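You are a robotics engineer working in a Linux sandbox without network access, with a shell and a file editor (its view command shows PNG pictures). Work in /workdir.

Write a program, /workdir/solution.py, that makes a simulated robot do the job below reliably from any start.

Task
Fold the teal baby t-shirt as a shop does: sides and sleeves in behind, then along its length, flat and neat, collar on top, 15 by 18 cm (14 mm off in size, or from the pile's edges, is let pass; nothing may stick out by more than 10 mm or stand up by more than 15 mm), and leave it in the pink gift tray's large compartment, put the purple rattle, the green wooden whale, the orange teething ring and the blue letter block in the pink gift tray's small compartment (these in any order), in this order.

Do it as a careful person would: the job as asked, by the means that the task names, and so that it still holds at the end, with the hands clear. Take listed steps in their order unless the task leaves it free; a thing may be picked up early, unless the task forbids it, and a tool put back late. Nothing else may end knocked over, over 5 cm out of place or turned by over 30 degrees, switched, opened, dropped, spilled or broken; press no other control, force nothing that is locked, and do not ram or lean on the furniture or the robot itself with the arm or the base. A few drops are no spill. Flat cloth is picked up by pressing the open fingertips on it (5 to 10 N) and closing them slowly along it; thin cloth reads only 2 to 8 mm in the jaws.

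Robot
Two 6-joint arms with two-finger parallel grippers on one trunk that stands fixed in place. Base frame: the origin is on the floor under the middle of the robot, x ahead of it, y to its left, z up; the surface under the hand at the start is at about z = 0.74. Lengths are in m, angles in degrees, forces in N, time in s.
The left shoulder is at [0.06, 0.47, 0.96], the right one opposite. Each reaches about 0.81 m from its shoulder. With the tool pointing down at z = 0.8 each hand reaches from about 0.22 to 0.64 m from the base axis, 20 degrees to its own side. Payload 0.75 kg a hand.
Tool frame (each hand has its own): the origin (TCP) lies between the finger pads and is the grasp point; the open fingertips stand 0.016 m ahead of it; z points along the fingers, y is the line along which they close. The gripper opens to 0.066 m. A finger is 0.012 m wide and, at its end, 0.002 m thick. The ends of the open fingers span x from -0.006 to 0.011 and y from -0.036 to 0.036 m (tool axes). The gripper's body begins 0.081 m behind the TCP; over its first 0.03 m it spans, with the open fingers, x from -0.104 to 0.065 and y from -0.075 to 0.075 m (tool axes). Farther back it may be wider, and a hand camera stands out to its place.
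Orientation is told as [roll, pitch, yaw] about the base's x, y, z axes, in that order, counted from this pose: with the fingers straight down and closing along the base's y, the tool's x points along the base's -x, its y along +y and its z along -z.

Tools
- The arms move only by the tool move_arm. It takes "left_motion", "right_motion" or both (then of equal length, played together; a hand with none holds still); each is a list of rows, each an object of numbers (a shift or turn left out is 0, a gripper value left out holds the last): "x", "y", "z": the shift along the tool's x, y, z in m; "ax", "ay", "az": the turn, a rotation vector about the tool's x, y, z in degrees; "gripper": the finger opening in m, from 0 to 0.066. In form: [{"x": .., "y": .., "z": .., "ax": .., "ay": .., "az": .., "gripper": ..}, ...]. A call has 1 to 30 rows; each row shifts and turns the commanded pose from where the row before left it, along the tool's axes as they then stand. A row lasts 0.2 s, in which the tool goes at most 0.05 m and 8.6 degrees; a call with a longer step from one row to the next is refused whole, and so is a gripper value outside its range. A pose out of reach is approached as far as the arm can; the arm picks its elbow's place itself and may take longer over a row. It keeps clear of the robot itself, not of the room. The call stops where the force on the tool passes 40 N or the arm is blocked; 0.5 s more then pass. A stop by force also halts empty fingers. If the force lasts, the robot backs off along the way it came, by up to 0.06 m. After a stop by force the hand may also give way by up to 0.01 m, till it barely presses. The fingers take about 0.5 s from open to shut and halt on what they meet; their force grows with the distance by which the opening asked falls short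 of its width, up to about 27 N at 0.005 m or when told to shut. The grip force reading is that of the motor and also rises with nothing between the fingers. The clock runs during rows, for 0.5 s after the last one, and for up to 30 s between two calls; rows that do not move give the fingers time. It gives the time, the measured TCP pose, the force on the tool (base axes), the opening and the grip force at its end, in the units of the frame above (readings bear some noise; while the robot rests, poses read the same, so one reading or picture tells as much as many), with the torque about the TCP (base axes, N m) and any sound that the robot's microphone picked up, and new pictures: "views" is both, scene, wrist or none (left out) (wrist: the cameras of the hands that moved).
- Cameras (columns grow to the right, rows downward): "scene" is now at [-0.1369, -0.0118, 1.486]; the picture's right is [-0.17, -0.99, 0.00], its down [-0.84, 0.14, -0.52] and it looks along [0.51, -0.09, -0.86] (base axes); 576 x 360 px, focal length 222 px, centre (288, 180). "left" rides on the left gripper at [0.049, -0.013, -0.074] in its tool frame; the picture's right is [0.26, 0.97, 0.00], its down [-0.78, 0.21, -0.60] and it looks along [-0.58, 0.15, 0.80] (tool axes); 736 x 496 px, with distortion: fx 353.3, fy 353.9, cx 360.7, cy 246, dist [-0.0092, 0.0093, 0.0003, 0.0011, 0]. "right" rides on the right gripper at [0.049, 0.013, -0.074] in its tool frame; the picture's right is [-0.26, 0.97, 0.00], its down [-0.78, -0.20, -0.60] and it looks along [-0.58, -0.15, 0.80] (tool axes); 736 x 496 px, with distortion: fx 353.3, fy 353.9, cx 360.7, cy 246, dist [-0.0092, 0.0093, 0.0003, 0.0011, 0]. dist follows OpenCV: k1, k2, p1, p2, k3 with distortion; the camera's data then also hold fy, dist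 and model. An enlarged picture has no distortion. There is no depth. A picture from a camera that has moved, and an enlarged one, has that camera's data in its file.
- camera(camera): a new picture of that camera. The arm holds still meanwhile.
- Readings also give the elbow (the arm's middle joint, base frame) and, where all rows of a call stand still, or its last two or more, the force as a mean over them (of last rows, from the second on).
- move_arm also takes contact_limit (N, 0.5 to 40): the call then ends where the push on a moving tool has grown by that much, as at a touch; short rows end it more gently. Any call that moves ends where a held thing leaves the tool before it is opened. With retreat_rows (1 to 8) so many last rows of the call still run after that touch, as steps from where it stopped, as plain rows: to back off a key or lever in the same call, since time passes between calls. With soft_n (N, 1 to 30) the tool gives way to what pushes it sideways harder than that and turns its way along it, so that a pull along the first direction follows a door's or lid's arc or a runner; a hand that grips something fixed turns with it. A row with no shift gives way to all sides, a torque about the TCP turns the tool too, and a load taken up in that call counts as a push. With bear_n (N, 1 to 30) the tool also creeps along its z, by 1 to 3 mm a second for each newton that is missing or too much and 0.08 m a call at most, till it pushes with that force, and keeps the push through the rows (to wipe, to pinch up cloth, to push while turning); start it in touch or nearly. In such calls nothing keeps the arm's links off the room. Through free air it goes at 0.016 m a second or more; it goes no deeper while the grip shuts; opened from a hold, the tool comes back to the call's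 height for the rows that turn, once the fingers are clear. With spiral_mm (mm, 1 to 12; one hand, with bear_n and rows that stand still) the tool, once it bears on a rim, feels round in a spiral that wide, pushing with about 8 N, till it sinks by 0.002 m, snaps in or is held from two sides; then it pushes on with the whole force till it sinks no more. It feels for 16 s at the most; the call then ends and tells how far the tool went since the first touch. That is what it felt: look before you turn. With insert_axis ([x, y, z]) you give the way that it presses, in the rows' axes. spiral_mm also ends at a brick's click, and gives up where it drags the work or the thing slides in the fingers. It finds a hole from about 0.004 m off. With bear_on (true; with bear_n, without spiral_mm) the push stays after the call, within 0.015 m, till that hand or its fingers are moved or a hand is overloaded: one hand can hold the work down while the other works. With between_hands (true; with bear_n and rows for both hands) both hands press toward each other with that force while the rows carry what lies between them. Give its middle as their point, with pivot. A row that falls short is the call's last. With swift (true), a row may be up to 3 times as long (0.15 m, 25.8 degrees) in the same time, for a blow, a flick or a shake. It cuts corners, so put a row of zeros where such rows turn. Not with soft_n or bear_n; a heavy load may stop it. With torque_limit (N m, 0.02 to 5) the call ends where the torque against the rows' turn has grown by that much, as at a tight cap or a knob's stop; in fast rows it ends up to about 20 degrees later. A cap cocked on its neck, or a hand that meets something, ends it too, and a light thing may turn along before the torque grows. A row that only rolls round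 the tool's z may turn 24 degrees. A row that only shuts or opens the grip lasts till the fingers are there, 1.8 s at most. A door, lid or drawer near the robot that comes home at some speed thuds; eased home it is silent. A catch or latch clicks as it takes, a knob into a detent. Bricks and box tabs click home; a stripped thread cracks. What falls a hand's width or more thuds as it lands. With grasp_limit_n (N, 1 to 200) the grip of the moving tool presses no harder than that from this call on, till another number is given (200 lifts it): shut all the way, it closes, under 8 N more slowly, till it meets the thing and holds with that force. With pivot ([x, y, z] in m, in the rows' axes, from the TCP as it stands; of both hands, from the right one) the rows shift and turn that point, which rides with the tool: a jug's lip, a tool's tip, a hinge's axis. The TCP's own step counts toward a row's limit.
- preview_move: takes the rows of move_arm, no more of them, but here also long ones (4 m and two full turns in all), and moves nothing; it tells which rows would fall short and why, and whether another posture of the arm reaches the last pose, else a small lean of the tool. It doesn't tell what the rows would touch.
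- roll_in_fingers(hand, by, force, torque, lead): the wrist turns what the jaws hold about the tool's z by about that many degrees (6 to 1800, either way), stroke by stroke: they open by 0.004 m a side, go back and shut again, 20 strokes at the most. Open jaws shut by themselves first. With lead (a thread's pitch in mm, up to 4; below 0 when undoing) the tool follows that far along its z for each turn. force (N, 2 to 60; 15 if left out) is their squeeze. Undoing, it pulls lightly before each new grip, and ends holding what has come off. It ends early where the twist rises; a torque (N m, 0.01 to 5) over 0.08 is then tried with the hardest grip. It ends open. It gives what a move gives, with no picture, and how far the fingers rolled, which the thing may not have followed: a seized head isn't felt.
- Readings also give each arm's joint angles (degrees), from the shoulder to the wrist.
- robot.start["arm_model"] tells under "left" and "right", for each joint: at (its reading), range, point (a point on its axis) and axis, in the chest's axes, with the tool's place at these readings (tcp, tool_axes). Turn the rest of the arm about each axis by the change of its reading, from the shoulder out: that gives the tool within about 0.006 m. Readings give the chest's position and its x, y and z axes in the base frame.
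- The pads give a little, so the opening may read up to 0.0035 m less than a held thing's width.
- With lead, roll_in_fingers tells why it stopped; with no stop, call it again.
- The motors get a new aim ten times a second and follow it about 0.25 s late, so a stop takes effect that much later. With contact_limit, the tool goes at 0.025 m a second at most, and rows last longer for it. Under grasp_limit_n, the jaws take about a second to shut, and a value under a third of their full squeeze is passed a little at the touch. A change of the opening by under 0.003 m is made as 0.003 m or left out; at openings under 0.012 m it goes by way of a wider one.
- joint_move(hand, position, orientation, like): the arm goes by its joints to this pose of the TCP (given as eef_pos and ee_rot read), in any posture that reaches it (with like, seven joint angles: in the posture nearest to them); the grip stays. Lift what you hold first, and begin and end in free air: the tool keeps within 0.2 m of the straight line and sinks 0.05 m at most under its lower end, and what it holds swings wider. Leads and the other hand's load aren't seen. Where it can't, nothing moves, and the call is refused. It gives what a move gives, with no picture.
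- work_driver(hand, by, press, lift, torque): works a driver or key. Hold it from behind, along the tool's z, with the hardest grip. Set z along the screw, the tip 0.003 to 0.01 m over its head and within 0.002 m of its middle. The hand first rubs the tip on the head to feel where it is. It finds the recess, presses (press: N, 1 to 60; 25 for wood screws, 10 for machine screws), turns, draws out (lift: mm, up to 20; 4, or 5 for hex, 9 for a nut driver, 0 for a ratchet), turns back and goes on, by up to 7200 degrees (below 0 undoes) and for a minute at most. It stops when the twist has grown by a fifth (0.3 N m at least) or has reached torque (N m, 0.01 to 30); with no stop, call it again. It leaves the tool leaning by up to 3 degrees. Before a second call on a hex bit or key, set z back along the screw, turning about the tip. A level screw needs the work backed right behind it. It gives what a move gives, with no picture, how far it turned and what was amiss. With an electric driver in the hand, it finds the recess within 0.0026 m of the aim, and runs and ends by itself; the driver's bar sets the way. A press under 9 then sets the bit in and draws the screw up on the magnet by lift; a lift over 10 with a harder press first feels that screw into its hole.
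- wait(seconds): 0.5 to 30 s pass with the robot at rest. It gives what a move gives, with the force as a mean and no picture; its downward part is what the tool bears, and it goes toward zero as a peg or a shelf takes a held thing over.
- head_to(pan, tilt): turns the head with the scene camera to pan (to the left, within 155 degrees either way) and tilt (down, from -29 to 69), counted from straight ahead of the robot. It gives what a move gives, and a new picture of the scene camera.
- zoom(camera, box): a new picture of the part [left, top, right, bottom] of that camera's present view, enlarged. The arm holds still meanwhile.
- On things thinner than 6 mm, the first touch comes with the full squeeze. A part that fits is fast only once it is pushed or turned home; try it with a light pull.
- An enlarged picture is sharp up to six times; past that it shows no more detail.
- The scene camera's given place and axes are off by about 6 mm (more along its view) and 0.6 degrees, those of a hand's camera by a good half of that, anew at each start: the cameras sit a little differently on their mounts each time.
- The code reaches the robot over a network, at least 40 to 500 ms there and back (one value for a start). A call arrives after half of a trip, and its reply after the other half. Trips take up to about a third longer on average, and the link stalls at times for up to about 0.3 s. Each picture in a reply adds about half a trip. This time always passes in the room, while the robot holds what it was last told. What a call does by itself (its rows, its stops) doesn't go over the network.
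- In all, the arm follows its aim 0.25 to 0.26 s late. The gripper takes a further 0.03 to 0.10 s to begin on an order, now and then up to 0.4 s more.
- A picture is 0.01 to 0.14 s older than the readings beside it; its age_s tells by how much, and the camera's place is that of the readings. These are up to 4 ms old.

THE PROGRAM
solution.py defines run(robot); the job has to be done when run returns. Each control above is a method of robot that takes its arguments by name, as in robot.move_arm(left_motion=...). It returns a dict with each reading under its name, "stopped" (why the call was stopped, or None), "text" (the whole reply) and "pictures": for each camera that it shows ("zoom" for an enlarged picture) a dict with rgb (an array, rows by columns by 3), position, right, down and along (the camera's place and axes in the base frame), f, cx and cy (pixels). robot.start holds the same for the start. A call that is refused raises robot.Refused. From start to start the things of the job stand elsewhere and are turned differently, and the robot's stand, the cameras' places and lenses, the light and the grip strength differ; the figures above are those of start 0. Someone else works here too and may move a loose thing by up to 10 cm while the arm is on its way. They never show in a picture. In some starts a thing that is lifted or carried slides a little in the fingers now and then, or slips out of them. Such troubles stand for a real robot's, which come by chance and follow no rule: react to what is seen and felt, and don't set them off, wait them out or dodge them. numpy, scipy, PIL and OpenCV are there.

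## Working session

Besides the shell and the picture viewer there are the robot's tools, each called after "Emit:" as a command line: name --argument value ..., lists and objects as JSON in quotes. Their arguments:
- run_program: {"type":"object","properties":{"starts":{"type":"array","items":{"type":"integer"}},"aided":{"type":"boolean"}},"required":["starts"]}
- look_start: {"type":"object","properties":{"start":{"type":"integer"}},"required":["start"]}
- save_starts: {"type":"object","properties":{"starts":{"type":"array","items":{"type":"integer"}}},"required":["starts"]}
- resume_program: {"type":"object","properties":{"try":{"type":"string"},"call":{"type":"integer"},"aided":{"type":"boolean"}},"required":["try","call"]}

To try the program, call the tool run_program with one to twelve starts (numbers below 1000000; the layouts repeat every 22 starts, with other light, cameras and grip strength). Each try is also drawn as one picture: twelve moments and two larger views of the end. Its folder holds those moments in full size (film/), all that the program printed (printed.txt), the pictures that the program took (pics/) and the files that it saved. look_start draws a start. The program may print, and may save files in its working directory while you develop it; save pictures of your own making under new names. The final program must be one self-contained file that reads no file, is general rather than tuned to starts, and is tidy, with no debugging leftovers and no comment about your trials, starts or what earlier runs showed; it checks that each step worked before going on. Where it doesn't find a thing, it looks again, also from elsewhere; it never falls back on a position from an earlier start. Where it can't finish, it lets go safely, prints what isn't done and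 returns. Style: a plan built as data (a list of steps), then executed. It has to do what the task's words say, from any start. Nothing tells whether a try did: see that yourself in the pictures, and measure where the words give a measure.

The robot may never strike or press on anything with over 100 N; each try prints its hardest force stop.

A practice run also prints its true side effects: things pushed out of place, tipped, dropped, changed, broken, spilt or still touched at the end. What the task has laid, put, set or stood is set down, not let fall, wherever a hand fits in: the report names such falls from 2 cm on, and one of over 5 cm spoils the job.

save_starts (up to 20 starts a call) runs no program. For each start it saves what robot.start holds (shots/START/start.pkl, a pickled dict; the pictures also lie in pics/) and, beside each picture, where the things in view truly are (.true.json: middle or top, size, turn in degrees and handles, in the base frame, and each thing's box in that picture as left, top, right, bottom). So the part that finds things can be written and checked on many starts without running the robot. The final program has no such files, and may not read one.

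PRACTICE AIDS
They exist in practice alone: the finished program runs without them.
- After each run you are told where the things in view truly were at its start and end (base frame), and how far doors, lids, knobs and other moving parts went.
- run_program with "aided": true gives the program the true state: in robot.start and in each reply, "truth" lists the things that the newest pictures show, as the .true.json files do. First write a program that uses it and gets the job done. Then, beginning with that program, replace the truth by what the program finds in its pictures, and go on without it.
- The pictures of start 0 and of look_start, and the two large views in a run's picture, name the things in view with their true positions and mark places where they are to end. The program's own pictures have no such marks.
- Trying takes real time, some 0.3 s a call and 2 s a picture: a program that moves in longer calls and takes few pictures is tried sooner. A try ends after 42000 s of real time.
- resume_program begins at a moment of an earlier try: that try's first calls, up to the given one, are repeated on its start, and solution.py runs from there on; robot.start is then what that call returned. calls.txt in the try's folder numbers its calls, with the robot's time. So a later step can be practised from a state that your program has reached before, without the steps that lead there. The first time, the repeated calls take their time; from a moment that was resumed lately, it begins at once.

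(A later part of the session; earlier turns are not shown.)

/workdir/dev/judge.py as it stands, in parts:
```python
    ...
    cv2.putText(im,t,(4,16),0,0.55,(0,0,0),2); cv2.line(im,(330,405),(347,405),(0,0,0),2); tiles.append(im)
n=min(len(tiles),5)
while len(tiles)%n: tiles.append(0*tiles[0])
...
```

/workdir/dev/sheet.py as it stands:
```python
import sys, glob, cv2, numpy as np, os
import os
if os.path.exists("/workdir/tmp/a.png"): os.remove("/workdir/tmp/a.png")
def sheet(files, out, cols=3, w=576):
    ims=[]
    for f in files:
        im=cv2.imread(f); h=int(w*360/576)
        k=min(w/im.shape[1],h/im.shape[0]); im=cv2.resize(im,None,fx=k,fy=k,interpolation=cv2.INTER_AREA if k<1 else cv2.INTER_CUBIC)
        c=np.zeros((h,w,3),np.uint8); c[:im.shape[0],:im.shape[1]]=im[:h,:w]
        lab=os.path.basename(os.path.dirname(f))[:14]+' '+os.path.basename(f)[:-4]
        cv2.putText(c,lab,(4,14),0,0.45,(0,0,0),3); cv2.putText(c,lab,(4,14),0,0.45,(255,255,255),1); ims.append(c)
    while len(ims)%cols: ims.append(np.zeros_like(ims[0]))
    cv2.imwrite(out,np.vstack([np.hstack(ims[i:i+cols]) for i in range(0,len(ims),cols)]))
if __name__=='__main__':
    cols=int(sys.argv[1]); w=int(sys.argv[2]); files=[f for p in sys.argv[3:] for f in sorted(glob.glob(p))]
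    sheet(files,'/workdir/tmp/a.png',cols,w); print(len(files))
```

Emit:
run_program --starts '[2224,7330,17099,33028,51597,110074,198031,286164,374254,550299,733296,902389]'

```text
start 2224: the program ran to its end; ended at 494 s after 404 calls; force stops 0; side effects: none; picture: runs/053_start2224/film.png
truly, at the start (base frame, m): pink gift tray's large compartment top [0.517, -0.375, 0.744], turned -70.0 degrees; teal baby t-shirt middle [0.46, 0.01, 0.742], its own corners (two of the hem, then the upper outer ends) [[0.277, -0.124, 0.742], [0.279, 0.146, 0.745], [0.549, 0.218, 0.743], [0.546, -0.2, 0.743]], the middle of its top edge [0.62, 0.009, 0.742], 100% lying open; purple rattle middle [0.405, 0.292, 0.756], turned -153.0 degrees; pink gift tray's small compartment top [0.673, -0.319, 0.744], turned -70.0 degrees; green wooden whale middle [0.648, 0.408, 0.75], turned -99.0 degrees; orange teething ring middle [0.633, 0.252, 0.748], turned 97.0 degrees; blue letter block middle [0.381, 0.467, 0.758], turned 141.0 degrees; pink gift tray middle [0.571, -0.355, 0.765], turned -70.0 degrees
truly, at the end (base frame, m): pink gift tray's large compartment top [0.522, -0.375, 0.744], turned -70.0 degrees; teal baby t-shirt middle [0.552, -0.366, 0.755], its own corners (two of the hem, then the upper outer ends) [[0.472, -0.404, 0.756], [0.456, -0.37, 0.753], [0.565, -0.425, 0.757], [0.518, -0.321, 0.753]], the middle of its top edge [0.473, -0.404, 0.759], 26% lying open; purple rattle middle [0.701, -0.378, 0.76], turned -161.0 degrees; pink gift tray's small compartment top [0.678, -0.317, 0.744], turned -70.0 degrees; green wooden whale middle [0.69, -0.329, 0.754], turned -157.0 degrees; orange teething ring middle [0.637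, -0.285, 0.752], turned 155.0 degrees; blue letter block middle [0.689, -0.264, 0.762], turned -160.0 degrees; blue marble box middle [0.34, -0.755, 0.758], turned -85.0 degrees; pink gift tray middle [0.577, -0.355, 0.765], turned -70.0 degrees; green puzzle box middle [0.44, -0.755, 0.758], turned -93.0 degrees
All steps are done.

start 7330: the program ran to its end; ended at 515 s after 406 calls; force stops 0; side effects: none; picture: runs/053_start7330/film.png
truly, at the start (base frame, m): pink gift tray's large compartment top [0.454, -0.375, 0.744], turned -77.0 degrees; teal baby t-shirt middle [0.443, 0.006, 0.742], its own corners (two of the hem, then the upper outer ends) [[0.261, -0.13, 0.742], [0.26, 0.14, 0.744], [0.529, 0.216, 0.743], [0.531, -0.203, 0.743]], the middle of its top edge [0.603, 0.007, 0.742], 100% lying open; purple rattle middle [0.358, 0.433, 0.756], turned 87.0 degrees; pink gift tray's small compartment top [0.616, -0.338, 0.744], turned -77.0 degrees; green wooden whale middle [0.73, 0.289, 0.75], turned 135.0 degrees; orange teething ring middle [0.611, 0.297, 0.748], turned -146.0 degrees; blue letter block middle [0.475, 0.469, 0.758], turned -139.0 degrees
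truly, at the end (base frame, m): pink gift tray's large compartment top [0.451, -0.377, 0.744], turned -76.0 degrees; teal baby t-shirt middle [0.467, -0.378, 0.755], its own corners (two of the hem, then the upper outer ends) [[0.392, -0.416, 0.753], [0.374, -0.376, 0.753], [0.465, -0.43, 0.758], [0.441, -0.333, 0.754]], the middle of its top edge [0.38, -0.393, 0.752], 27% lying open; purple rattle middle [0.631, -0.402, 0.76], turned -168.0 degrees; pink gift tray's small compartment top [0.613, -0.338, 0.744], turned -76.0 degrees; green wooden whale middle [0.624, -0.352, 0.754], turned -165.0 degrees; orange teething ring middle [0.577, -0.304, 0.752], turned -122.0 degrees; blue letter block middle [0.631, -0.288, 0.762], turned -166.0 degrees; pink gift tray middle [0.508, -0.364, 0.765], turned -76.0 degrees; blue marble box middle [0.34, -0.755, 0.758], turned -85.0 degrees; green puzzle box middle [0.44, -0.755, 0.758], turned -93.0 degrees
All steps are done.

start 17099: the program ran to its end; ended at 507 s after 387 calls; force stops 0; side effects: none; picture: runs/053_start17099/film.png
truly, at the start (base frame, m): pink gift tray's large compartment top [0.441, -0.309, 0.744], turned -86.0 degrees; teal baby t-shirt middle [0.445, 0.077, 0.742], its own corners (two of the hem, then the upper outer ends) [[0.251, -0.041, 0.742], [0.276, 0.227, 0.745], [0.551, 0.277, 0.743], [0.513, -0.14, 0.743]], the middle of its top edge [0.605, 0.062, 0.742], 100% lying open; purple rattle middle [0.303, 0.299, 0.756], turned 17.0 degrees; pink gift tray's small compartment top [0.607, -0.296, 0.744], turned -86.0 degrees; green wooden whale middle [0.445, 0.378, 0.75], turned -2.0 degrees; orange teething ring middle [0.365, 0.396, 0.748], turned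 -88.0 degrees; blue letter block middle [0.32, 0.46, 0.758], turned 94.0 degrees; pink gift tray middle [0.499, -0.304, 0.765], turned -86.0 degrees
truly, at the end (base frame, m): pink gift tray's large compartment top [0.445, -0.308, 0.744], turned -86.0 degrees; teal baby t-shirt middle [0.464, -0.301, 0.755], its own corners (two of the hem, then the upper outer ends) [[0.376, -0.346, 0.754], [0.366, -0.285, 0.758], [0.46, -0.351, 0.758], [0.443, -0.255, 0.754]], the middle of its top edge [0.382, -0.304, 0.751], 27% lying open; purple rattle middle [0.616, -0.361, 0.76], turned 2.0 degrees; pink gift tray's small compartment top [0.611, -0.295, 0.744], turned -86.0 degrees; green wooden whale middle [0.599, -0.313, 0.754], turned 6.0 degrees; orange teething ring middle [0.581, -0.253, 0.752], turned -75.0 degrees; blue letter block middle [0.629, -0.248, 0.762], turned 95.0 degrees; blue marble box middle [0.29, -0.705, 0.758], turned -85.0 degrees; green puzzle box middle [0.39, -0.705, 0.758], turned -93.0 degrees; pink gift tray middle [0.503, -0.303, 0.765], turned -86.0 degrees; orange jacks box middle [0.49, -0.715, 0.755], turned -83.0 degrees; red domino box middle [0.295, -0.825, 0.757], turned -87.0 degrees; yellow crayon box middle [0.395, -0.825, 0.751], turned -94.0 degrees
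All steps are done.

start 33028: the program ran to its end; ended at 473 s after 373 calls; force stops 0; side effects: none; picture: runs/053_start33028/film.png
truly, at the start (base frame, m): pink gift tray's large compartment top [0.415, -0.379, 0.744], turned -83.0 degrees; teal baby t-shirt middle [0.445, -0.028, 0.742], its own corners (two of the hem, then the upper outer ends) [[0.277, -0.18, 0.742], [0.25, 0.087, 0.745], [0.51, 0.189, 0.743], [0.553, -0.227, 0.743]], the middle of its top edge [0.605, -0.011, 0.742], 100% lying open; purple rattle middle [0.358, 0.302, 0.756], turned -117.0 degrees; pink gift tray's small compartment top [0.58, -0.359, 0.744], turned -83.0 degrees; green wooden whale middle [0.712, 0.23, 0.75], turned -164.0 degrees; orange teething ring middle [0.632, 0.303, 0.748], turned -101.0 degrees; blue letter block middle [0.49, 0.283, 0.758], turned -87.0 degrees; pink gift tray middle [0.473, -0.372, 0.765], turned -83.0 degrees
truly, at the end (base frame, m): pink gift tray's large compartment top [0.415, -0.38, 0.744], turned -82.0 degrees; teal baby t-shirt middle [0.433, -0.385, 0.756], its own corners (two of the hem, then the upper outer ends) [[0.351, -0.403, 0.757], [0.337, -0.378, 0.757], [0.43, -0.437, 0.763], [0.414, -0.335, 0.753]], the middle of its top edge [0.349, -0.39, 0.762], 25% lying open; purple rattle middle [0.591, -0.409, 0.76], turned 11.0 degrees; pink gift tray's small compartment top [0.58, -0.358, 0.744], turned -82.0 degrees; green wooden whale middle [0.581, -0.352, 0.754], turned -155.0 degrees; orange teething ring middle [0.54, -0.298, 0.752], turned -80.0 degrees; blue letter block middle [0.593, -0.292, 0.762], turned -79.0 degrees; pink gift tray middle [0.473, -0.372, 0.765], turned -82.0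 degrees; blue marble box middle [0.34, -0.805, 0.758], turned -85.0 degrees; green puzzle box middle [0.44, -0.805, 0.758], turned -93.0 degrees
All steps are done.

start 51597: the program ran to its end; ended at 515 s after 388 calls; force stops 0; side effects: none; picture: runs/053_start51597/film.png
truly, at the start (base frame, m): pink gift tray's large compartment top [0.426, -0.319, 0.744], turned -100.0 degrees; teal baby t-shirt middle [0.432, 0.022, 0.742], its own corners (two of the hem, then the upper outer ends) [[0.241, -0.1, 0.742], [0.259, 0.168, 0.745], [0.533, 0.224, 0.743], [0.505, -0.193, 0.743]], the middle of its top edge [0.592, 0.011, 0.742], 100% lying open; purple rattle middle [0.317, 0.301, 0.756], turned -83.0 degrees; pink gift tray's small compartment top [0.59, -0.349, 0.744], turned -100.0 degrees; green wooden whale middle [0.488, 0.393, 0.75], turned 81.0 degrees; orange teething ring middle [0.408, 0.258, 0.748], turned -81.0 degrees; blue letter block middle [0.399, 0.455, 0.758], turned -31.0 degrees; pink gift tray middle [0.483, -0.329, 0.765], turned -100.0 degrees
truly, at the end (base frame, m): pink gift tray's large compartment top [0.424, -0.319, 0.744], turned -98.0 degrees; teal baby t-shirt middle [0.445, -0.324, 0.756], its own corners (two of the hem, then the upper outer ends) [[0.364, -0.314, 0.761], [0.37, -0.281, 0.752], [0.422, -0.372, 0.757], [0.436, -0.275, 0.753]], the middle of its top edge [0.354, -0.311, 0.764], 27% lying open; purple rattle middle [0.58, -0.404, 0.76], turned -9.0 degrees; pink gift tray's small compartment top [0.589, -0.343, 0.744], turned -98.0 degrees; green wooden whale middle [0.575, -0.36, 0.754], turned -6.0 degrees; orange teething ring middle [0.57, -0.296, 0.752], turned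 -59.0 degrees; blue letter block middle [0.627, -0.301, 0.762], turned -9.0 degrees; pink gift tray middle [0.482, -0.327, 0.765], turned -98.0 degrees; blue marble box middle [0.29, -0.755, 0.758], turned -85.0 degrees; green puzzle box middle [0.39, -0.755, 0.758], turned -93.0 degrees; orange jacks box middle [0.49, -0.765, 0.755], turned -83.0 degrees
All steps are done.

start 110074: the program ran to its end; ended at 577 s after 383 calls; force stops 0; side effects: none; picture: runs/053_start110074/film.png
truly, at the start (base frame, m): pink gift tray's large compartment top [0.5, -0.326, 0.744], turned -99.0 degrees; teal baby t-shirt middle [0.472, 0.069, 0.742], its own corners (two of the hem, then the upper outer ends) [[0.28, -0.052, 0.742], [0.3, 0.216, 0.745], [0.575, 0.27, 0.743], [0.543, -0.147, 0.743]], the middle of its top edge [0.632, 0.056, 0.742], 100% lying open; purple rattle middle [0.352, 0.385, 0.756], turned 83.0 degrees; pink gift tray's small compartment top [0.664, -0.353, 0.744], turned -99.0 degrees; green wooden whale middle [0.692, 0.244, 0.75], turned 156.0 degrees; orange teething ring middle [0.57, 0.351, 0.748], turned -93.0 degrees; blue letter block middle [0.323, 0.513, 0.758], turned -119.0 degrees; pink gift tray middle [0.558, -0.335, 0.765], turned -99.0 degrees
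truly, at the end (base frame, m): pink gift tray's large compartment top [0.498, -0.328, 0.744], turned -98.0 degrees; teal baby t-shirt middle [0.52, -0.342, 0.755], its own corners (two of the hem, then the upper outer ends) [[0.438, -0.353, 0.75], [0.441, -0.286, 0.754], [0.497, -0.386, 0.758], [0.51, -0.284, 0.753]], the middle of its top edge [0.431, -0.326, 0.746], 27% lying open; purple rattle middle [0.657, -0.413, 0.76], turned 171.0 degrees; pink gift tray's small compartment top [0.663, -0.351, 0.744], turned -98.0 degrees; green wooden whale middle [0.665, -0.366, 0.754], turned 175.0 degrees; orange teething ring middle [0.64, -0.301, 0.752], turned -89.0 degrees; blue letter block middle [0.698, -0.307, 0.762], turned -97.0 degrees; pink gift tray middle [0.556, -0.336, 0.765], turned -98.0 degrees; blue marble box middle [0.34, -0.755, 0.758], turned -85.0 degrees; green puzzle box middle [0.44, -0.755, 0.758], turned -93.0 degrees
All steps are done.

start 198031: the program ran to its end; ended at 576 s after 435 calls; force stops 0; side effects: none; picture: runs/053_start198031/film.png
truly, at the start (base frame, m): pink gift tray's large compartment top [0.401, -0.326, 0.744], turned -83.0 degrees; teal baby t-shirt middle [0.44, 0.016, 0.742], its own corners (two of the hem, then the upper outer ends) [[0.269, -0.133, 0.742], [0.247, 0.136, 0.744], [0.51, 0.232, 0.743], [0.544, -0.185, 0.743]], the middle of its top edge [0.6, 0.029, 0.742], 100% lying open; purple rattle middle [0.342, 0.42, 0.756], turned -158.0 degrees; pink gift tray's small compartment top [0.566, -0.307, 0.744], turned -83.0 degrees; green wooden whale middle [0.596, 0.315, 0.75], turned 97.0 degrees; orange teething ring middle [0.29, 0.305, 0.748], turned 179.0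 degrees; blue letter block middle [0.442, 0.528, 0.758], turned 35.0 degrees; pink gift tray middle [0.459, -0.319, 0.765], turned -83.0 degrees
truly, at the end (base frame, m): pink gift tray's large compartment top [0.4, -0.326, 0.744], turned -82.0 degrees; teal baby t-shirt middle [0.418, -0.326, 0.756], its own corners (two of the hem, then the upper outer ends) [[0.335, -0.344, 0.752], [0.333, -0.315, 0.752], [0.408, -0.382, 0.757], [0.393, -0.272, 0.753]], the middle of its top edge [0.328, -0.337, 0.753], 26% lying open; purple rattle middle [0.577, -0.348, 0.76], turned -166.0 degrees; pink gift tray's small compartment top [0.565, -0.304, 0.744], turned -82.0 degrees; green wooden whale middle [0.564, -0.291, 0.754], turned -168.0 degrees; orange teething ring middle [0.525, -0.242, 0.752], turned -136.0 degrees; blue letter block middle [0.571, -0.233, 0.762], turned 15.0 degrees; pink gift tray middle [0.458, -0.319, 0.765], turned -82.0 degrees; blue marble box middle [0.29, -0.755, 0.758], turned -85.0 degrees; green puzzle box middle [0.39, -0.755, 0.758], turned -93.0 degrees; orange jacks box middle [0.49, -0.765, 0.755], turned -83.0 degrees
Trying to fold the right side and sleeve in: the left hand holds no cloth
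Not yet done: fold the right side and sleeve in
Trying to fold the right side and sleeve in: the left hand holds no cloth
Not yet done: fold the right side and sleeve in
All steps are done.

start 286164: the program ran to its end; ended at 505 s after 393 calls; force stops 0; side effects: none; picture: runs/053_start286164/film.png
truly, at the start (base frame, m): pink gift tray's large compartment top [0.452, -0.333, 0.744], turned -103.0 degrees; teal baby t-shirt middle [0.466, 0.044, 0.742], its own corners (two of the hem, then the upper outer ends) [[0.283, -0.091, 0.742], [0.284, 0.179, 0.745], [0.554, 0.253, 0.743], [0.553, -0.165, 0.743]], the middle of its top edge [0.626, 0.043, 0.742], 100% lying open; purple rattle middle [0.29, 0.339, 0.756], turned 100.0 degrees; pink gift tray's small compartment top [0.614, -0.369, 0.744], turned -103.0 degrees; green wooden whale middle [0.463, 0.324, 0.75], turned -51.0 degrees; orange teething ring middle [0.364, 0.303, 0.748], turned 73.0 degrees; blue letter block middle [0.368, 0.461, 0.758], turned 127.0 degrees
truly, at the end (base frame, m): pink gift tray's large compartment top [0.451, -0.336, 0.744], turned -100.0 degrees; teal baby t-shirt middle [0.475, -0.343, 0.756], its own corners (two of the hem, then the upper outer ends) [[0.388, -0.336, 0.754], [0.387, -0.299, 0.751], [0.467, -0.332, 0.76], [0.464, -0.294, 0.753]], the middle of its top edge [0.393, -0.331, 0.755], 26% lying open; purple rattle middle [0.604, -0.424, 0.76], turned 169.0 degrees; pink gift tray's small compartment top [0.615, -0.364, 0.744], turned -100.0 degrees; green wooden whale middle [0.597, -0.38, 0.754], turned -5.0 degrees; orange teething ring middle [0.6, -0.316, 0.752], turned 90.0 degrees; blue letter block middle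 [0.647, -0.323, 0.762], turned 80.0 degrees; pink gift tray middle [0.508, -0.346, 0.765], turned -100.0 degrees; blue marble box middle [0.34, -0.755, 0.758], turned -85.0 degrees; green puzzle box middle [0.44, -0.755, 0.758], turned -93.0 degrees; orange jacks box middle [0.54, -0.765, 0.755], turned -83.0 degrees
All steps are done.

start 374254: the program ran to its end; ended at 597 s after 464 calls; force stops 0; side effects: none; picture: runs/053_start374254/film.png
truly, at the start (base frame, m): pink gift tray's large compartment top [0.311, -0.317, 0.744], turned -88.0 degrees; teal baby t-shirt middle [0.383, 0.025, 0.742], its own corners (two of the hem, then the upper outer ends) [[0.19, -0.095, 0.742], [0.212, 0.173, 0.744], [0.487, 0.226, 0.743], [0.453, -0.191, 0.743]], the middle of its top edge [0.543, 0.012, 0.742], 100% lying open; purple rattle middle [0.208, 0.323, 0.756], turned 126.0 degrees; pink gift tray's small compartment top [0.477, -0.312, 0.744], turned -88.0 degrees; green wooden whale middle [0.553, 0.354, 0.75], turned 71.0 degrees; orange teething ring middle [0.371, 0.267, 0.748], turned 24.0 degrees; blue letter block middle [0.387, 0.432, 0.758], turned -52.0 degrees; pink gift tray middle [0.369, -0.315, 0.765], turned -88.0 degrees; green puzzle box middle [0.34, -0.755, 0.758], turned -93.0 degrees; orange jacks box middle [0.44, -0.765, 0.755], turned -83.0 degrees; blue marble box middle [0.24, -0.755, 0.758], turned -85.0 degrees
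truly, at the end (base frame, m): pink gift tray's large compartment top [0.302, -0.316, 0.744], turned -88.0 degrees; teal baby t-shirt middle [0.324, -0.328, 0.755], its own corners (two of the hem, then the upper outer ends) [[0.257, -0.352, 0.753], [0.245, -0.302, 0.749], [0.321, -0.37, 0.758], [0.289, -0.294, 0.753]], the middle of its top edge [0.235, -0.35, 0.746], 28% lying open; purple rattle middle [0.473, -0.376, 0.76], turned -180.0 degrees; pink gift tray's small compartment top [0.468, -0.31, 0.744], turned -88.0 degrees; green wooden whale middle [0.458, -0.327, 0.754], turned 4.0 degrees; orange teething ring middle [0.442, -0.265, 0.752], turned 55.0 degrees; blue letter block middle [0.492, -0.264, 0.762], turned 1.0 degrees; pink gift tray middle [0.36, -0.314, 0.765], turned -88.0 degrees; green puzzle box middle [0.34, -0.755, 0.758], turned -93.0 degrees; blue marble box middle [0.24, -0.755, 0.758], turned -85.0 degrees; orange jacks box middle [0.44, -0.765, 0.755], turned -83.0 degrees
All steps are done.

start 550299: the program ran to its end; ended at 537 s after 437 calls; force stops 0; side effects: none; picture: runs/053_start550299/film.png
truly, at the start (base frame, m): pink gift tray's large compartment top [0.376, -0.304, 0.744], turned -95.0 degrees; teal baby t-shirt middle [0.42, 0.006, 0.742], its own corners (two of the hem, then the upper outer ends) [[0.237, -0.128, 0.742], [0.238, 0.141, 0.745], [0.508, 0.215, 0.743], [0.506, -0.204, 0.743]], the middle of its top edge [0.58, 0.005, 0.742], 100% lying open; purple rattle middle [0.327, 0.382, 0.756], turned -42.0 degrees; pink gift tray's small compartment top [0.542, -0.319, 0.744], turned -95.0 degrees; green wooden whale middle [0.687, 0.221, 0.75], turned 9.0 degrees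; orange teething ring middle [0.608, 0.325, 0.748], turned 134.0 degrees; blue letter block middle [0.456, 0.498, 0.758], turned 169.0 degrees; pink gift tray middle [0.434, -0.309, 0.765], turned -95.0 degrees
truly, at the end (base frame, m): pink gift tray's large compartment top [0.373, -0.306, 0.744], turned -93.0 degrees; teal baby t-shirt middle [0.397, -0.306, 0.755], its own corners (two of the hem, then the upper outer ends) [[0.325, -0.329, 0.755], [0.318, -0.281, 0.757], [0.373, -0.355, 0.764], [0.376, -0.25, 0.753]], the middle of its top edge [0.3, -0.296, 0.75], 27% lying open; purple rattle middle [0.536, -0.377, 0.76], turned -4.0 degrees; pink gift tray's small compartment top [0.539, -0.316, 0.744], turned -93.0 degrees; green wooden whale middle [0.523, -0.31, 0.754], turned 6.0 degrees; orange teething ring middle [0.512, -0.248, 0.752], turned 151.0 degrees; blue letter block middle [0.559, -0.25, 0.762], turned -177.0 degrees; pink gift tray middle [0.431, -0.31, 0.765], turned -93.0 degrees; blue marble box middle [0.34, -0.755, 0.758], turned -85.0 degrees; green puzzle box middle [0.44, -0.755, 0.758], turned -93.0 degrees
Trying to fold the left side and sleeve in: the right hand holds no cloth
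Not yet done: fold the left side and sleeve in
All steps are done.

start 733296: the program ran to its end; ended at 603 s after 397 calls; force stops 0; side effects: none; picture: runs/053_start733296/film.png
truly, at the start (base frame, m): pink gift tray's large compartment top [0.419, -0.371, 0.744], turned -74.0 degrees; teal baby t-shirt middle [0.45, 0.055, 0.742], its own corners (two of the hem, then the upper outer ends) [[0.26, -0.069, 0.742], [0.276, 0.2, 0.745], [0.55, 0.258, 0.743], [0.524, -0.159, 0.743]], the middle of its top edge [0.61, 0.045, 0.742], 100% lying open; purple rattle middle [0.33, 0.288, 0.756], turned -163.0 degrees; pink gift tray's small compartment top [0.578, -0.324, 0.744], turned -74.0 degrees; green wooden whale middle [0.689, 0.402, 0.75], turned -18.0 degrees; orange teething ring middle [0.454, 0.348, 0.748], turned 46.0 degrees; blue letter block middle [0.42, 0.47, 0.758], turned 46.0 degrees
truly, at the end (base frame, m): pink gift tray's large compartment top [0.42, -0.374, 0.744], turned -72.0 degrees; teal baby t-shirt middle [0.448, -0.373, 0.755], its own corners (two of the hem, then the upper outer ends) [[0.373, -0.404, 0.754], [0.356, -0.364, 0.755], [0.452, -0.426, 0.76], [0.417, -0.33, 0.753]], the middle of its top edge [0.362, -0.404, 0.755], 27% lying open; purple rattle middle [0.597, -0.382, 0.76], turned -163.0 degrees; pink gift tray's small compartment top [0.579, -0.324, 0.744], turned -72.0 degrees; green wooden whale middle [0.57, -0.344, 0.754], turned 20.0 degrees; orange teething ring middle [0.541, -0.289, 0.752], turned 88.0 degrees; blue letter block middle [0.596, -0.269, 0.762], turned 107.0 degrees; pink gift tray middle [0.475, -0.356, 0.765], turned -72.0 degrees; blue marble box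 middle [0.34, -0.755, 0.758], turned -85.0 degrees; green puzzle box middle [0.44, -0.755, 0.758], turned -93.0 degrees
All steps are done.

start 902389: the program ran to its end; ended at 539 s after 390 calls; force stops 0; side effects: none; picture: runs/053_start902389/film.png
truly, at the start (base frame, m): pink gift tray's large compartment top [0.515, -0.332, 0.744], turned -115.0 degrees; teal baby t-shirt middle [0.497, 0.04, 0.742], its own corners (two of the hem, then the upper outer ends) [[0.314, -0.095, 0.742], [0.315, 0.175, 0.745], [0.585, 0.249, 0.743], [0.584, -0.169, 0.743]], the middle of its top edge [0.657, 0.039, 0.742], 100% lying open; purple rattle middle [0.37, 0.278, 0.756], turned 169.0 degrees; pink gift tray's small compartment top [0.666, -0.402, 0.744], turned -115.0 degrees; green wooden whale middle [0.689, 0.283, 0.75], turned -66.0 degrees; orange teething ring middle [0.544, 0.324, 0.748], turned -156.0 degrees; blue letter block middle [0.391, 0.45, 0.758], turned 59.0 degrees; pink gift tray middle [0.568, -0.356, 0.765], turned -115.0 degrees
truly, at the end (base frame, m): pink gift tray's large compartment top [0.518, -0.333, 0.744], turned -114.0 degrees; teal baby t-shirt middle [0.535, -0.341, 0.755], its own corners (two of the hem, then the upper outer ends) [[0.45, -0.325, 0.754], [0.458, -0.281, 0.752], [0.51, -0.383, 0.759], [0.539, -0.286, 0.754]], the middle of its top edge [0.454, -0.319, 0.756], 27% lying open; purple rattle middle [0.644, -0.463, 0.76], turned 154.0 degrees; pink gift tray's small compartment top [0.67, -0.402, 0.744], turned -114.0 degrees; green wooden whale middle [0.647, -0.412, 0.754], turned -24.0 degrees; orange teething ring middle [0.662, -0.353, 0.752], turned -169.0 degrees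; blue letter block middle [0.716, -0.369, 0.762], turned 65.0 degrees; pink gift tray middle [0.571, -0.357, 0.765], turned -114.0 degrees; blue marble box middle [0.34, -0.755, 0.758], turned -85.0 degrees; green puzzle box middle [0.44, -0.755, 0.758], turned -93.0 degrees
All steps are done.
```

```bash
cd /workdir && sed -i 's/n=min(len(tiles),5)/n=min(len(tiles),4 if len(tiles)==12 else 5)/' dev/judge.py && python3 dev/judge.py 053
```

```text
2224 151x171 316_zoom.png; 7330 149x177 299_zoom.png; 17099 151x169 299_zoom.png; 33028 142x169 284_zoom.png; 51597 146x181 298_zoom.png; 110074 149x184 296_zoom.png; 198031 142x177 349_zoom.png; 286164 154x171 304_zoom.png; 374254 150x184 334_zoom.png; 550299 150x189 331_zoom.png; 733296 155x179 311_zoom.png; 902389 150x172 300_zoom.png; 
```

View /workdir/tmp/a.png

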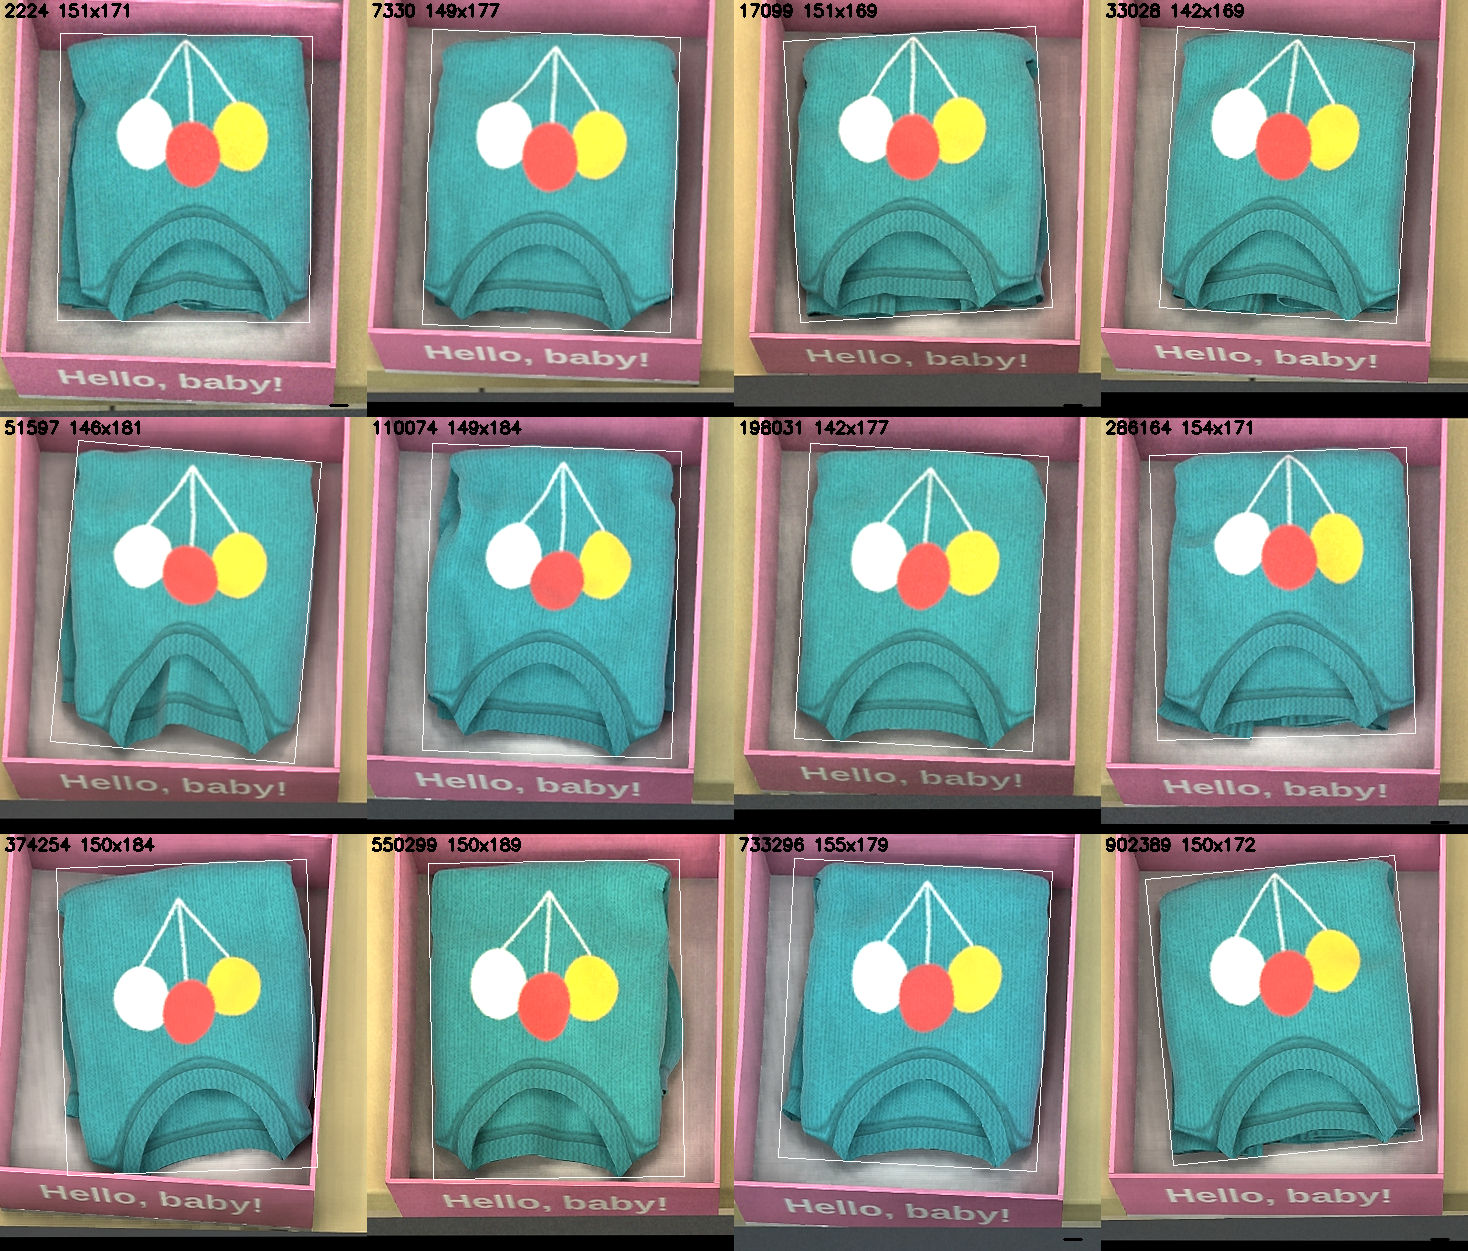

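```bash
cd /workdir && for s in 198031 550299; do echo $s; awk '{printf "%s:%s:%s ", $1,$2,substr($4,1,1)}' runs/053_start$s/calls.txt | tr ' ' '\n' | awk -F: 'NR>1{d=$2-p; if(d>4.8 && $3=="m") printf "%s(%.1f) ",$1,d} {p=$2}'; echo; done; sed -n 108,160p runs/053_start198031/calls.txt | awk '{printf "%s %s %s; ", $1,$2,substr($4,1,1)}'; echo; sed -n 84,108p runs/053_start550299/calls.txt | awk '{printf "%s %s %s; ", $1,$2,substr($4,1,1)}'; python3 dev/stages.py 0 053; python3 -c "
import cv2; print(cv2.imread('runs/053_start2224/pics/316_zoom.png').shape)"
```

```text
198031
83(6.7) 90(10.8) 115(6.8) 160(5.8) 167(10.8) 182(10.8) 186(6.7) 216(6.7) 235(5.4) 323(5.1) 347(5.1) 429(6.3) 
550299
144(5.8) 164(6.7) 168(6.7) 196(6.6) 216(5.3) 431(6.2) 
108 137.8 z; 109 142.3 m; 110 143.3 m; 111 144.4 m; 112 144.5 z; 113 146.2 m; 114 147.2 m; 115 154.0 m; 116 155.2 m; 117 156.7 m; 118 157.9 m; 119 159.1 m; 120 160.9 m; 121 162.3 m; 122 164.9 m; 123 165.0 z; 124 165.1 z; 125 165.3 z; 126 169.6 m; 127 170.6 m; 128 171.6 m; 129 171.7 z; 130 173.3 m; 131 176.3 m; 132 177.4 m; 133 178.8 m; 134 180.0 m; 135 181.2 m; 136 183.2 m; 137 184.6 m; 138 187.2 m; 139 187.3 z; 140 187.5 z; 141 191.4 m; 142 192.4 m; 143 193.4 m; 144 195.2 m; 145 196.4 m; 146 197.6 m; 147 198.4 m; 148 199.9 m; 149 201.5 m; 150 202.9 m; 151 206.3 m; 152 206.4 z; 153 206.6 z; 154 211.1 m; 155 212.2 m; 156 213.2 m; 157 213.3 z; 158 214.9 m; 159 217.1 m; 160 222.9 m; 
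84 84.8 m; 85 86.2 m; 86 87.7 m; 87 89.3 m; 88 91.1 m; 89 92.5 m; 90 95.1 m; 91 95.2 z; 92 95.3 z; 93 99.2 m; 94 100.2 m; 95 101.0 m; 96 102.5 m; 97 103.7 m; 98 104.9 m; 99 105.9 m; 100 107.3 m; 101 108.9 m; 102 110.3 m; 103 113.3 m; 104 113.3 z; 105 117.8 m; 106 118.8 m; 107 119.8 m; 108 119.9 z; (360, 576, 3)
```

View /workdir/tmp/a.png

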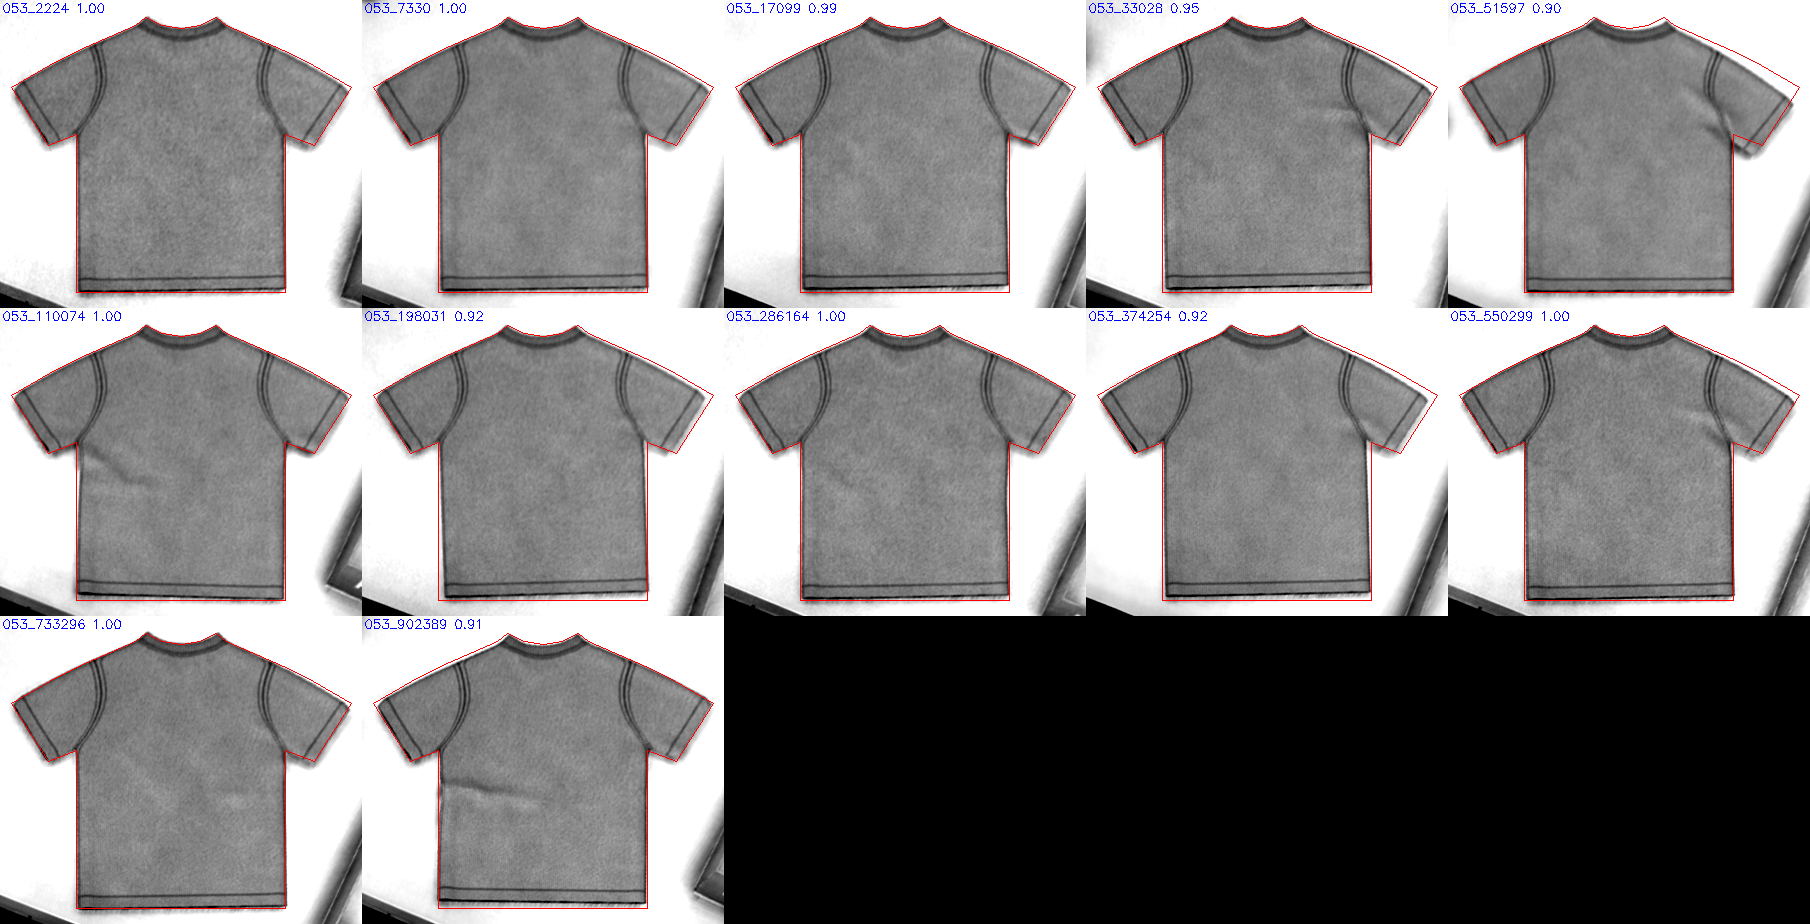

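```bash
cd /workdir && sed -n 72,86p runs/053_start550299/calls.txt | awk '{printf "%s %s %s; ", $1,$2,substr($4,1,1)}'; cat > solution.py <<'E'
import cv2, os
def run(robot):
    hand = 'left' if '198031' in os.getcwd() else 'right'
    def show(tag, r):
        print(tag, r.get('stopped') and r['stopped'][:50], *[(h[0], round(r[h+'_opening']*1000,1), r[h+'_grasp_force'], [round(v*1000) for v in r[h+'_eef_pos']], r[h+'_contact_force']) for h in (hand,)], [round(v) for v in r[hand+'_ee_rot']])
        cv2.imwrite(tag+'.jpg', robot.camera(camera=hand)['pictures'][hand]['rgb'][..., ::-1])
    show('p0', robot.start)
    for k, g in enumerate((0.02, 0.015, 0.01, 0.0)):
        show('p%d' % (k+1), robot.move_arm(left_motion=[{'gripper': g}], right_motion=[{'gripper': g}]))
    up = [{'z': -0.009}] * 3
    show('p5', robot.move_arm(left_motion=up, right_motion=up))
E
```

```text
72 72.3 z; 73 72.5 z; 74 72.6 z; 75 72.7 z; 76 72.9 z; 77 77.2 m; 78 78.2 m; 79 79.2 m; 80 79.2 z; 81 80.7 m; 82 81.9 m; 83 83.5 m; 84 84.8 m; 85 86.2 m; 86 87.7 m; 
```

Emit:
resume_program --try "053_start198031" --call 114 --aided true

```text
start 198031: the program ran to its end; ended at 154 s after 11 calls; force stops 0; side effects: baby tee is still touched; picture: runs/054_start198031/film.png
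truly, at the start (base frame, m): pink gift tray's large compartment top [0.401, -0.326, 0.744], turned -83.0 degrees; teal baby t-shirt middle [0.44, 0.016, 0.742], its own corners (two of the hem, then the upper outer ends) [[0.269, -0.133, 0.742], [0.247, 0.136, 0.744], [0.51, 0.232, 0.743], [0.544, -0.185, 0.743]], the middle of its top edge [0.6, 0.029, 0.742], 100% lying open; purple rattle middle [0.342, 0.42, 0.756], turned -158.0 degrees; pink gift tray's small compartment top [0.566, -0.307, 0.744], turned -83.0 degrees; green wooden whale middle [0.596, 0.315, 0.75], turned 97.0 degrees; orange teething ring middle [0.29, 0.305, 0.748], turned 179.0 degrees; blue letter block middle [0.442, 0.528, 0.758], turned 35.0 degrees; pink gift tray middle [0.459, -0.319, 0.765], turned -83.0 degrees
truly, at the end (base frame, m): pink gift tray's large compartment top [0.398, -0.344, 0.744], turned -89.0 degrees; teal baby t-shirt middle [0.465, 0.006, 0.745], its own corners (two of the hem, then the upper outer ends) [[0.278, -0.054, 0.753], [0.301, 0.076, 0.763], [0.535, -0.033, 0.758], [0.509, -0.187, 0.751]], the middle of its top edge [0.625, 0.0, 0.742], 76% lying open; pink gift tray's small compartment top [0.564, -0.34, 0.744], turned -89.0 degrees; green wooden whale middle [0.596, 0.315, 0.75], turned 97.0 degrees; blue letter block middle [0.442, 0.528, 0.758], turned 35.0 degrees; pink gift tray middle [0.456, -0.343, 0.765], turned -89.0 degrees
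p0 None ('l', 24.3, 0.1, [293, -56, 759], [-2.1, 6.8, 11.1]) [9, -11, -5]
p1 None ('l', 18.3, 0.7, [292, -57, 759], [2.6, -4.4, 7.9]) [8, -10, -4]
p2 stopped in row 1 (right hand): the held thing left ('l', 15.0, 0.0, [291, -56, 759], [-0.4, -0.1, 0.7]) [8, -10, -5]
p3 None ('l', 9.3, 0.0, [292, -55, 758], [2.5, -4.8, 2.6]) [9, -10, -5]
p4 None ('l', 1.8, 23.4, [292, -55, 758], [0.2, 0.0, 0.6]) [9, -10, -5]
p5 None ('l', 1.8, 23.5, [285, -54, 770], [0.9, -1.2, -4.8]) [10, -10, -5]
```

```bash
cd /workdir && cat > solution.py <<'E'
import cv2, os
def run(robot):
    hand = 'left' if '198031' in os.getcwd() else 'right'
    def show(tag, r):
        print(tag, r.get('stopped') and r['stopped'][:50], *[(h[0], round(r[h+'_opening']*1000,1), r[h+'_grasp_force'], [round(v*1000) for v in r[h+'_eef_pos']], r[h+'_contact_force']) for h in (hand,)], [round(v) for v in r[hand+'_ee_rot']])
        cv2.imwrite(tag+'.jpg', robot.camera(camera=hand)['pictures'][hand]['rgb'][..., ::-1])
    show('q0', robot.start)
    for k in range(3):
        up = [{'z': -0.003}] * 3
        show('q%d' % (k+1), robot.move_arm(left_motion=up, right_motion=up))
E
```

```text
(no output)
```

Emit:
resume_program --try "053_start198031" --call 115 --aided true

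```text
start 198031: the program ran to its end; ended at 158 s after 7 calls; force stops 0; side effects: baby tee is still touched; picture: runs/055_start198031/film.png
truly, at the start (base frame, m): pink gift tray's large compartment top [0.401, -0.326, 0.744], turned -83.0 degrees; teal baby t-shirt middle [0.44, 0.016, 0.742], its own corners (two of the hem, then the upper outer ends) [[0.269, -0.133, 0.742], [0.247, 0.136, 0.744], [0.51, 0.232, 0.743], [0.544, -0.185, 0.743]], the middle of its top edge [0.6, 0.029, 0.742], 100% lying open; purple rattle middle [0.342, 0.42, 0.756], turned -158.0 degrees; pink gift tray's small compartment top [0.566, -0.307, 0.744], turned -83.0 degrees; green wooden whale middle [0.596, 0.315, 0.75], turned 97.0 degrees; orange teething ring middle [0.29, 0.305, 0.748], turned 179.0 degrees; blue letter block middle [0.442, 0.528, 0.758], turned 35.0 degrees; pink gift tray middle [0.459, -0.319, 0.765], turned -83.0 degrees
truly, at the end (base frame, m): pink gift tray's large compartment top [0.398, -0.344, 0.744], turned -89.0 degrees; teal baby t-shirt middle [0.463, 0.003, 0.745], its own corners (two of the hem, then the upper outer ends) [[0.278, -0.049, 0.741], [0.301, 0.076, 0.763], [0.532, -0.038, 0.758], [0.501, -0.19, 0.744]], the middle of its top edge [0.623, -0.007, 0.742], 76% lying open; pink gift tray's small compartment top [0.564, -0.34, 0.744], turned -89.0 degrees; green wooden whale middle [0.596, 0.315, 0.75], turned 97.0 degrees; blue letter block middle [0.442, 0.528, 0.758], turned 35.0 degrees; pink gift tray middle [0.456, -0.343, 0.765], turned -89.0 degrees
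q0 None ('l', 0.0, 19.0, [291, -56, 758], [-2.7, 7.0, 9.4]) [8, -10, -5]
q1 None ('l', 0.0, 18.4, [289, -53, 758], [-3.6, 10.3, 2.6]) [9, -10, -5]
q2 None ('l', 0.0, 18.8, [286, -51, 759], [-0.3, 0.5, -1.7]) [10, -9, -5]
q3 None ('l', 0.0, 18.8, [283, -50, 760], [-1.0, 2.5, -2.7]) [11, -9, -5]
```

Emit:
resume_program --try "053_start550299" --call 83 --aided true

```text
start 550299: the program ran to its end; ended at 88 s after 7 calls; force stops 0; side effects: baby tee is still touched; picture: runs/056_start550299/film.png
truly, at the start (base frame, m): pink gift tray's large compartment top [0.376, -0.304, 0.744], turned -95.0 degrees; teal baby t-shirt middle [0.42, 0.006, 0.742], its own corners (two of the hem, then the upper outer ends) [[0.237, -0.128, 0.742], [0.238, 0.141, 0.745], [0.508, 0.215, 0.743], [0.506, -0.204, 0.743]], the middle of its top edge [0.58, 0.005, 0.742], 100% lying open; purple rattle middle [0.327, 0.382, 0.756], turned -42.0 degrees; pink gift tray's small compartment top [0.542, -0.319, 0.744], turned -95.0 degrees; green wooden whale middle [0.687, 0.221, 0.75], turned 9.0 degrees; orange teething ring middle [0.608, 0.325, 0.748], turned 134.0 degrees; blue letter block middle [0.456, 0.498, 0.758], turned 169.0 degrees; pink gift tray middle [0.434, -0.309, 0.765], turned -95.0 degrees
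truly, at the end (base frame, m): teal baby t-shirt middle [0.461, 0.013, 0.743], its own corners (two of the hem, then the upper outer ends) [[0.348, -0.182, 0.742], [0.243, 0.06, 0.743], [0.456, 0.237, 0.745], [0.624, -0.145, 0.743]], the middle of its top edge [0.608, 0.076, 0.742], 100% lying open; purple rattle middle [0.327, 0.382, 0.756], turned -42.0 degrees; pink gift tray's small compartment top [0.541, -0.34, 0.744], turned -89.0 degrees; green wooden whale middle [0.687, 0.221, 0.75], turned 9.0 degrees; orange teething ring middle [0.608, 0.325, 0.748], turned 134.0 degrees; blue letter block middle [0.456, 0.498, 0.758], turned 169.0 degrees; pink gift tray middle [0.433, -0.341, 0.765], turned -89.0 degrees
q0 None ('r', 0.0, 22.5, [269, 67, 756], [3.8, 9.3, 11.1]) [-6, -4, 18]
q1 None ('r', 0.0, 22.5, [268, 66, 756], [2.6, 8.8, 4.1]) [-7, -4, 18]
q2 None ('r', 0.0, 22.2, [266, 62, 757], [1.1, 1.1, 0.2]) [-8, -3, 18]
q3 None ('r', 0.0, 22.7, [263, 60, 758], [0.3, -2.5, -2.9]) [-8, -2, 18]
```

```bash
cd /workdir && cp dev/final_053.py solution.py; python3 dev/sheet.py 4 460 runs/054*/p0.jpg runs/054*/p2.jpg runs/054*/p4.jpg runs/054*/p5.jpg runs/055*/q?.jpg runs/056*/q?.jpg
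```

```text
12
```

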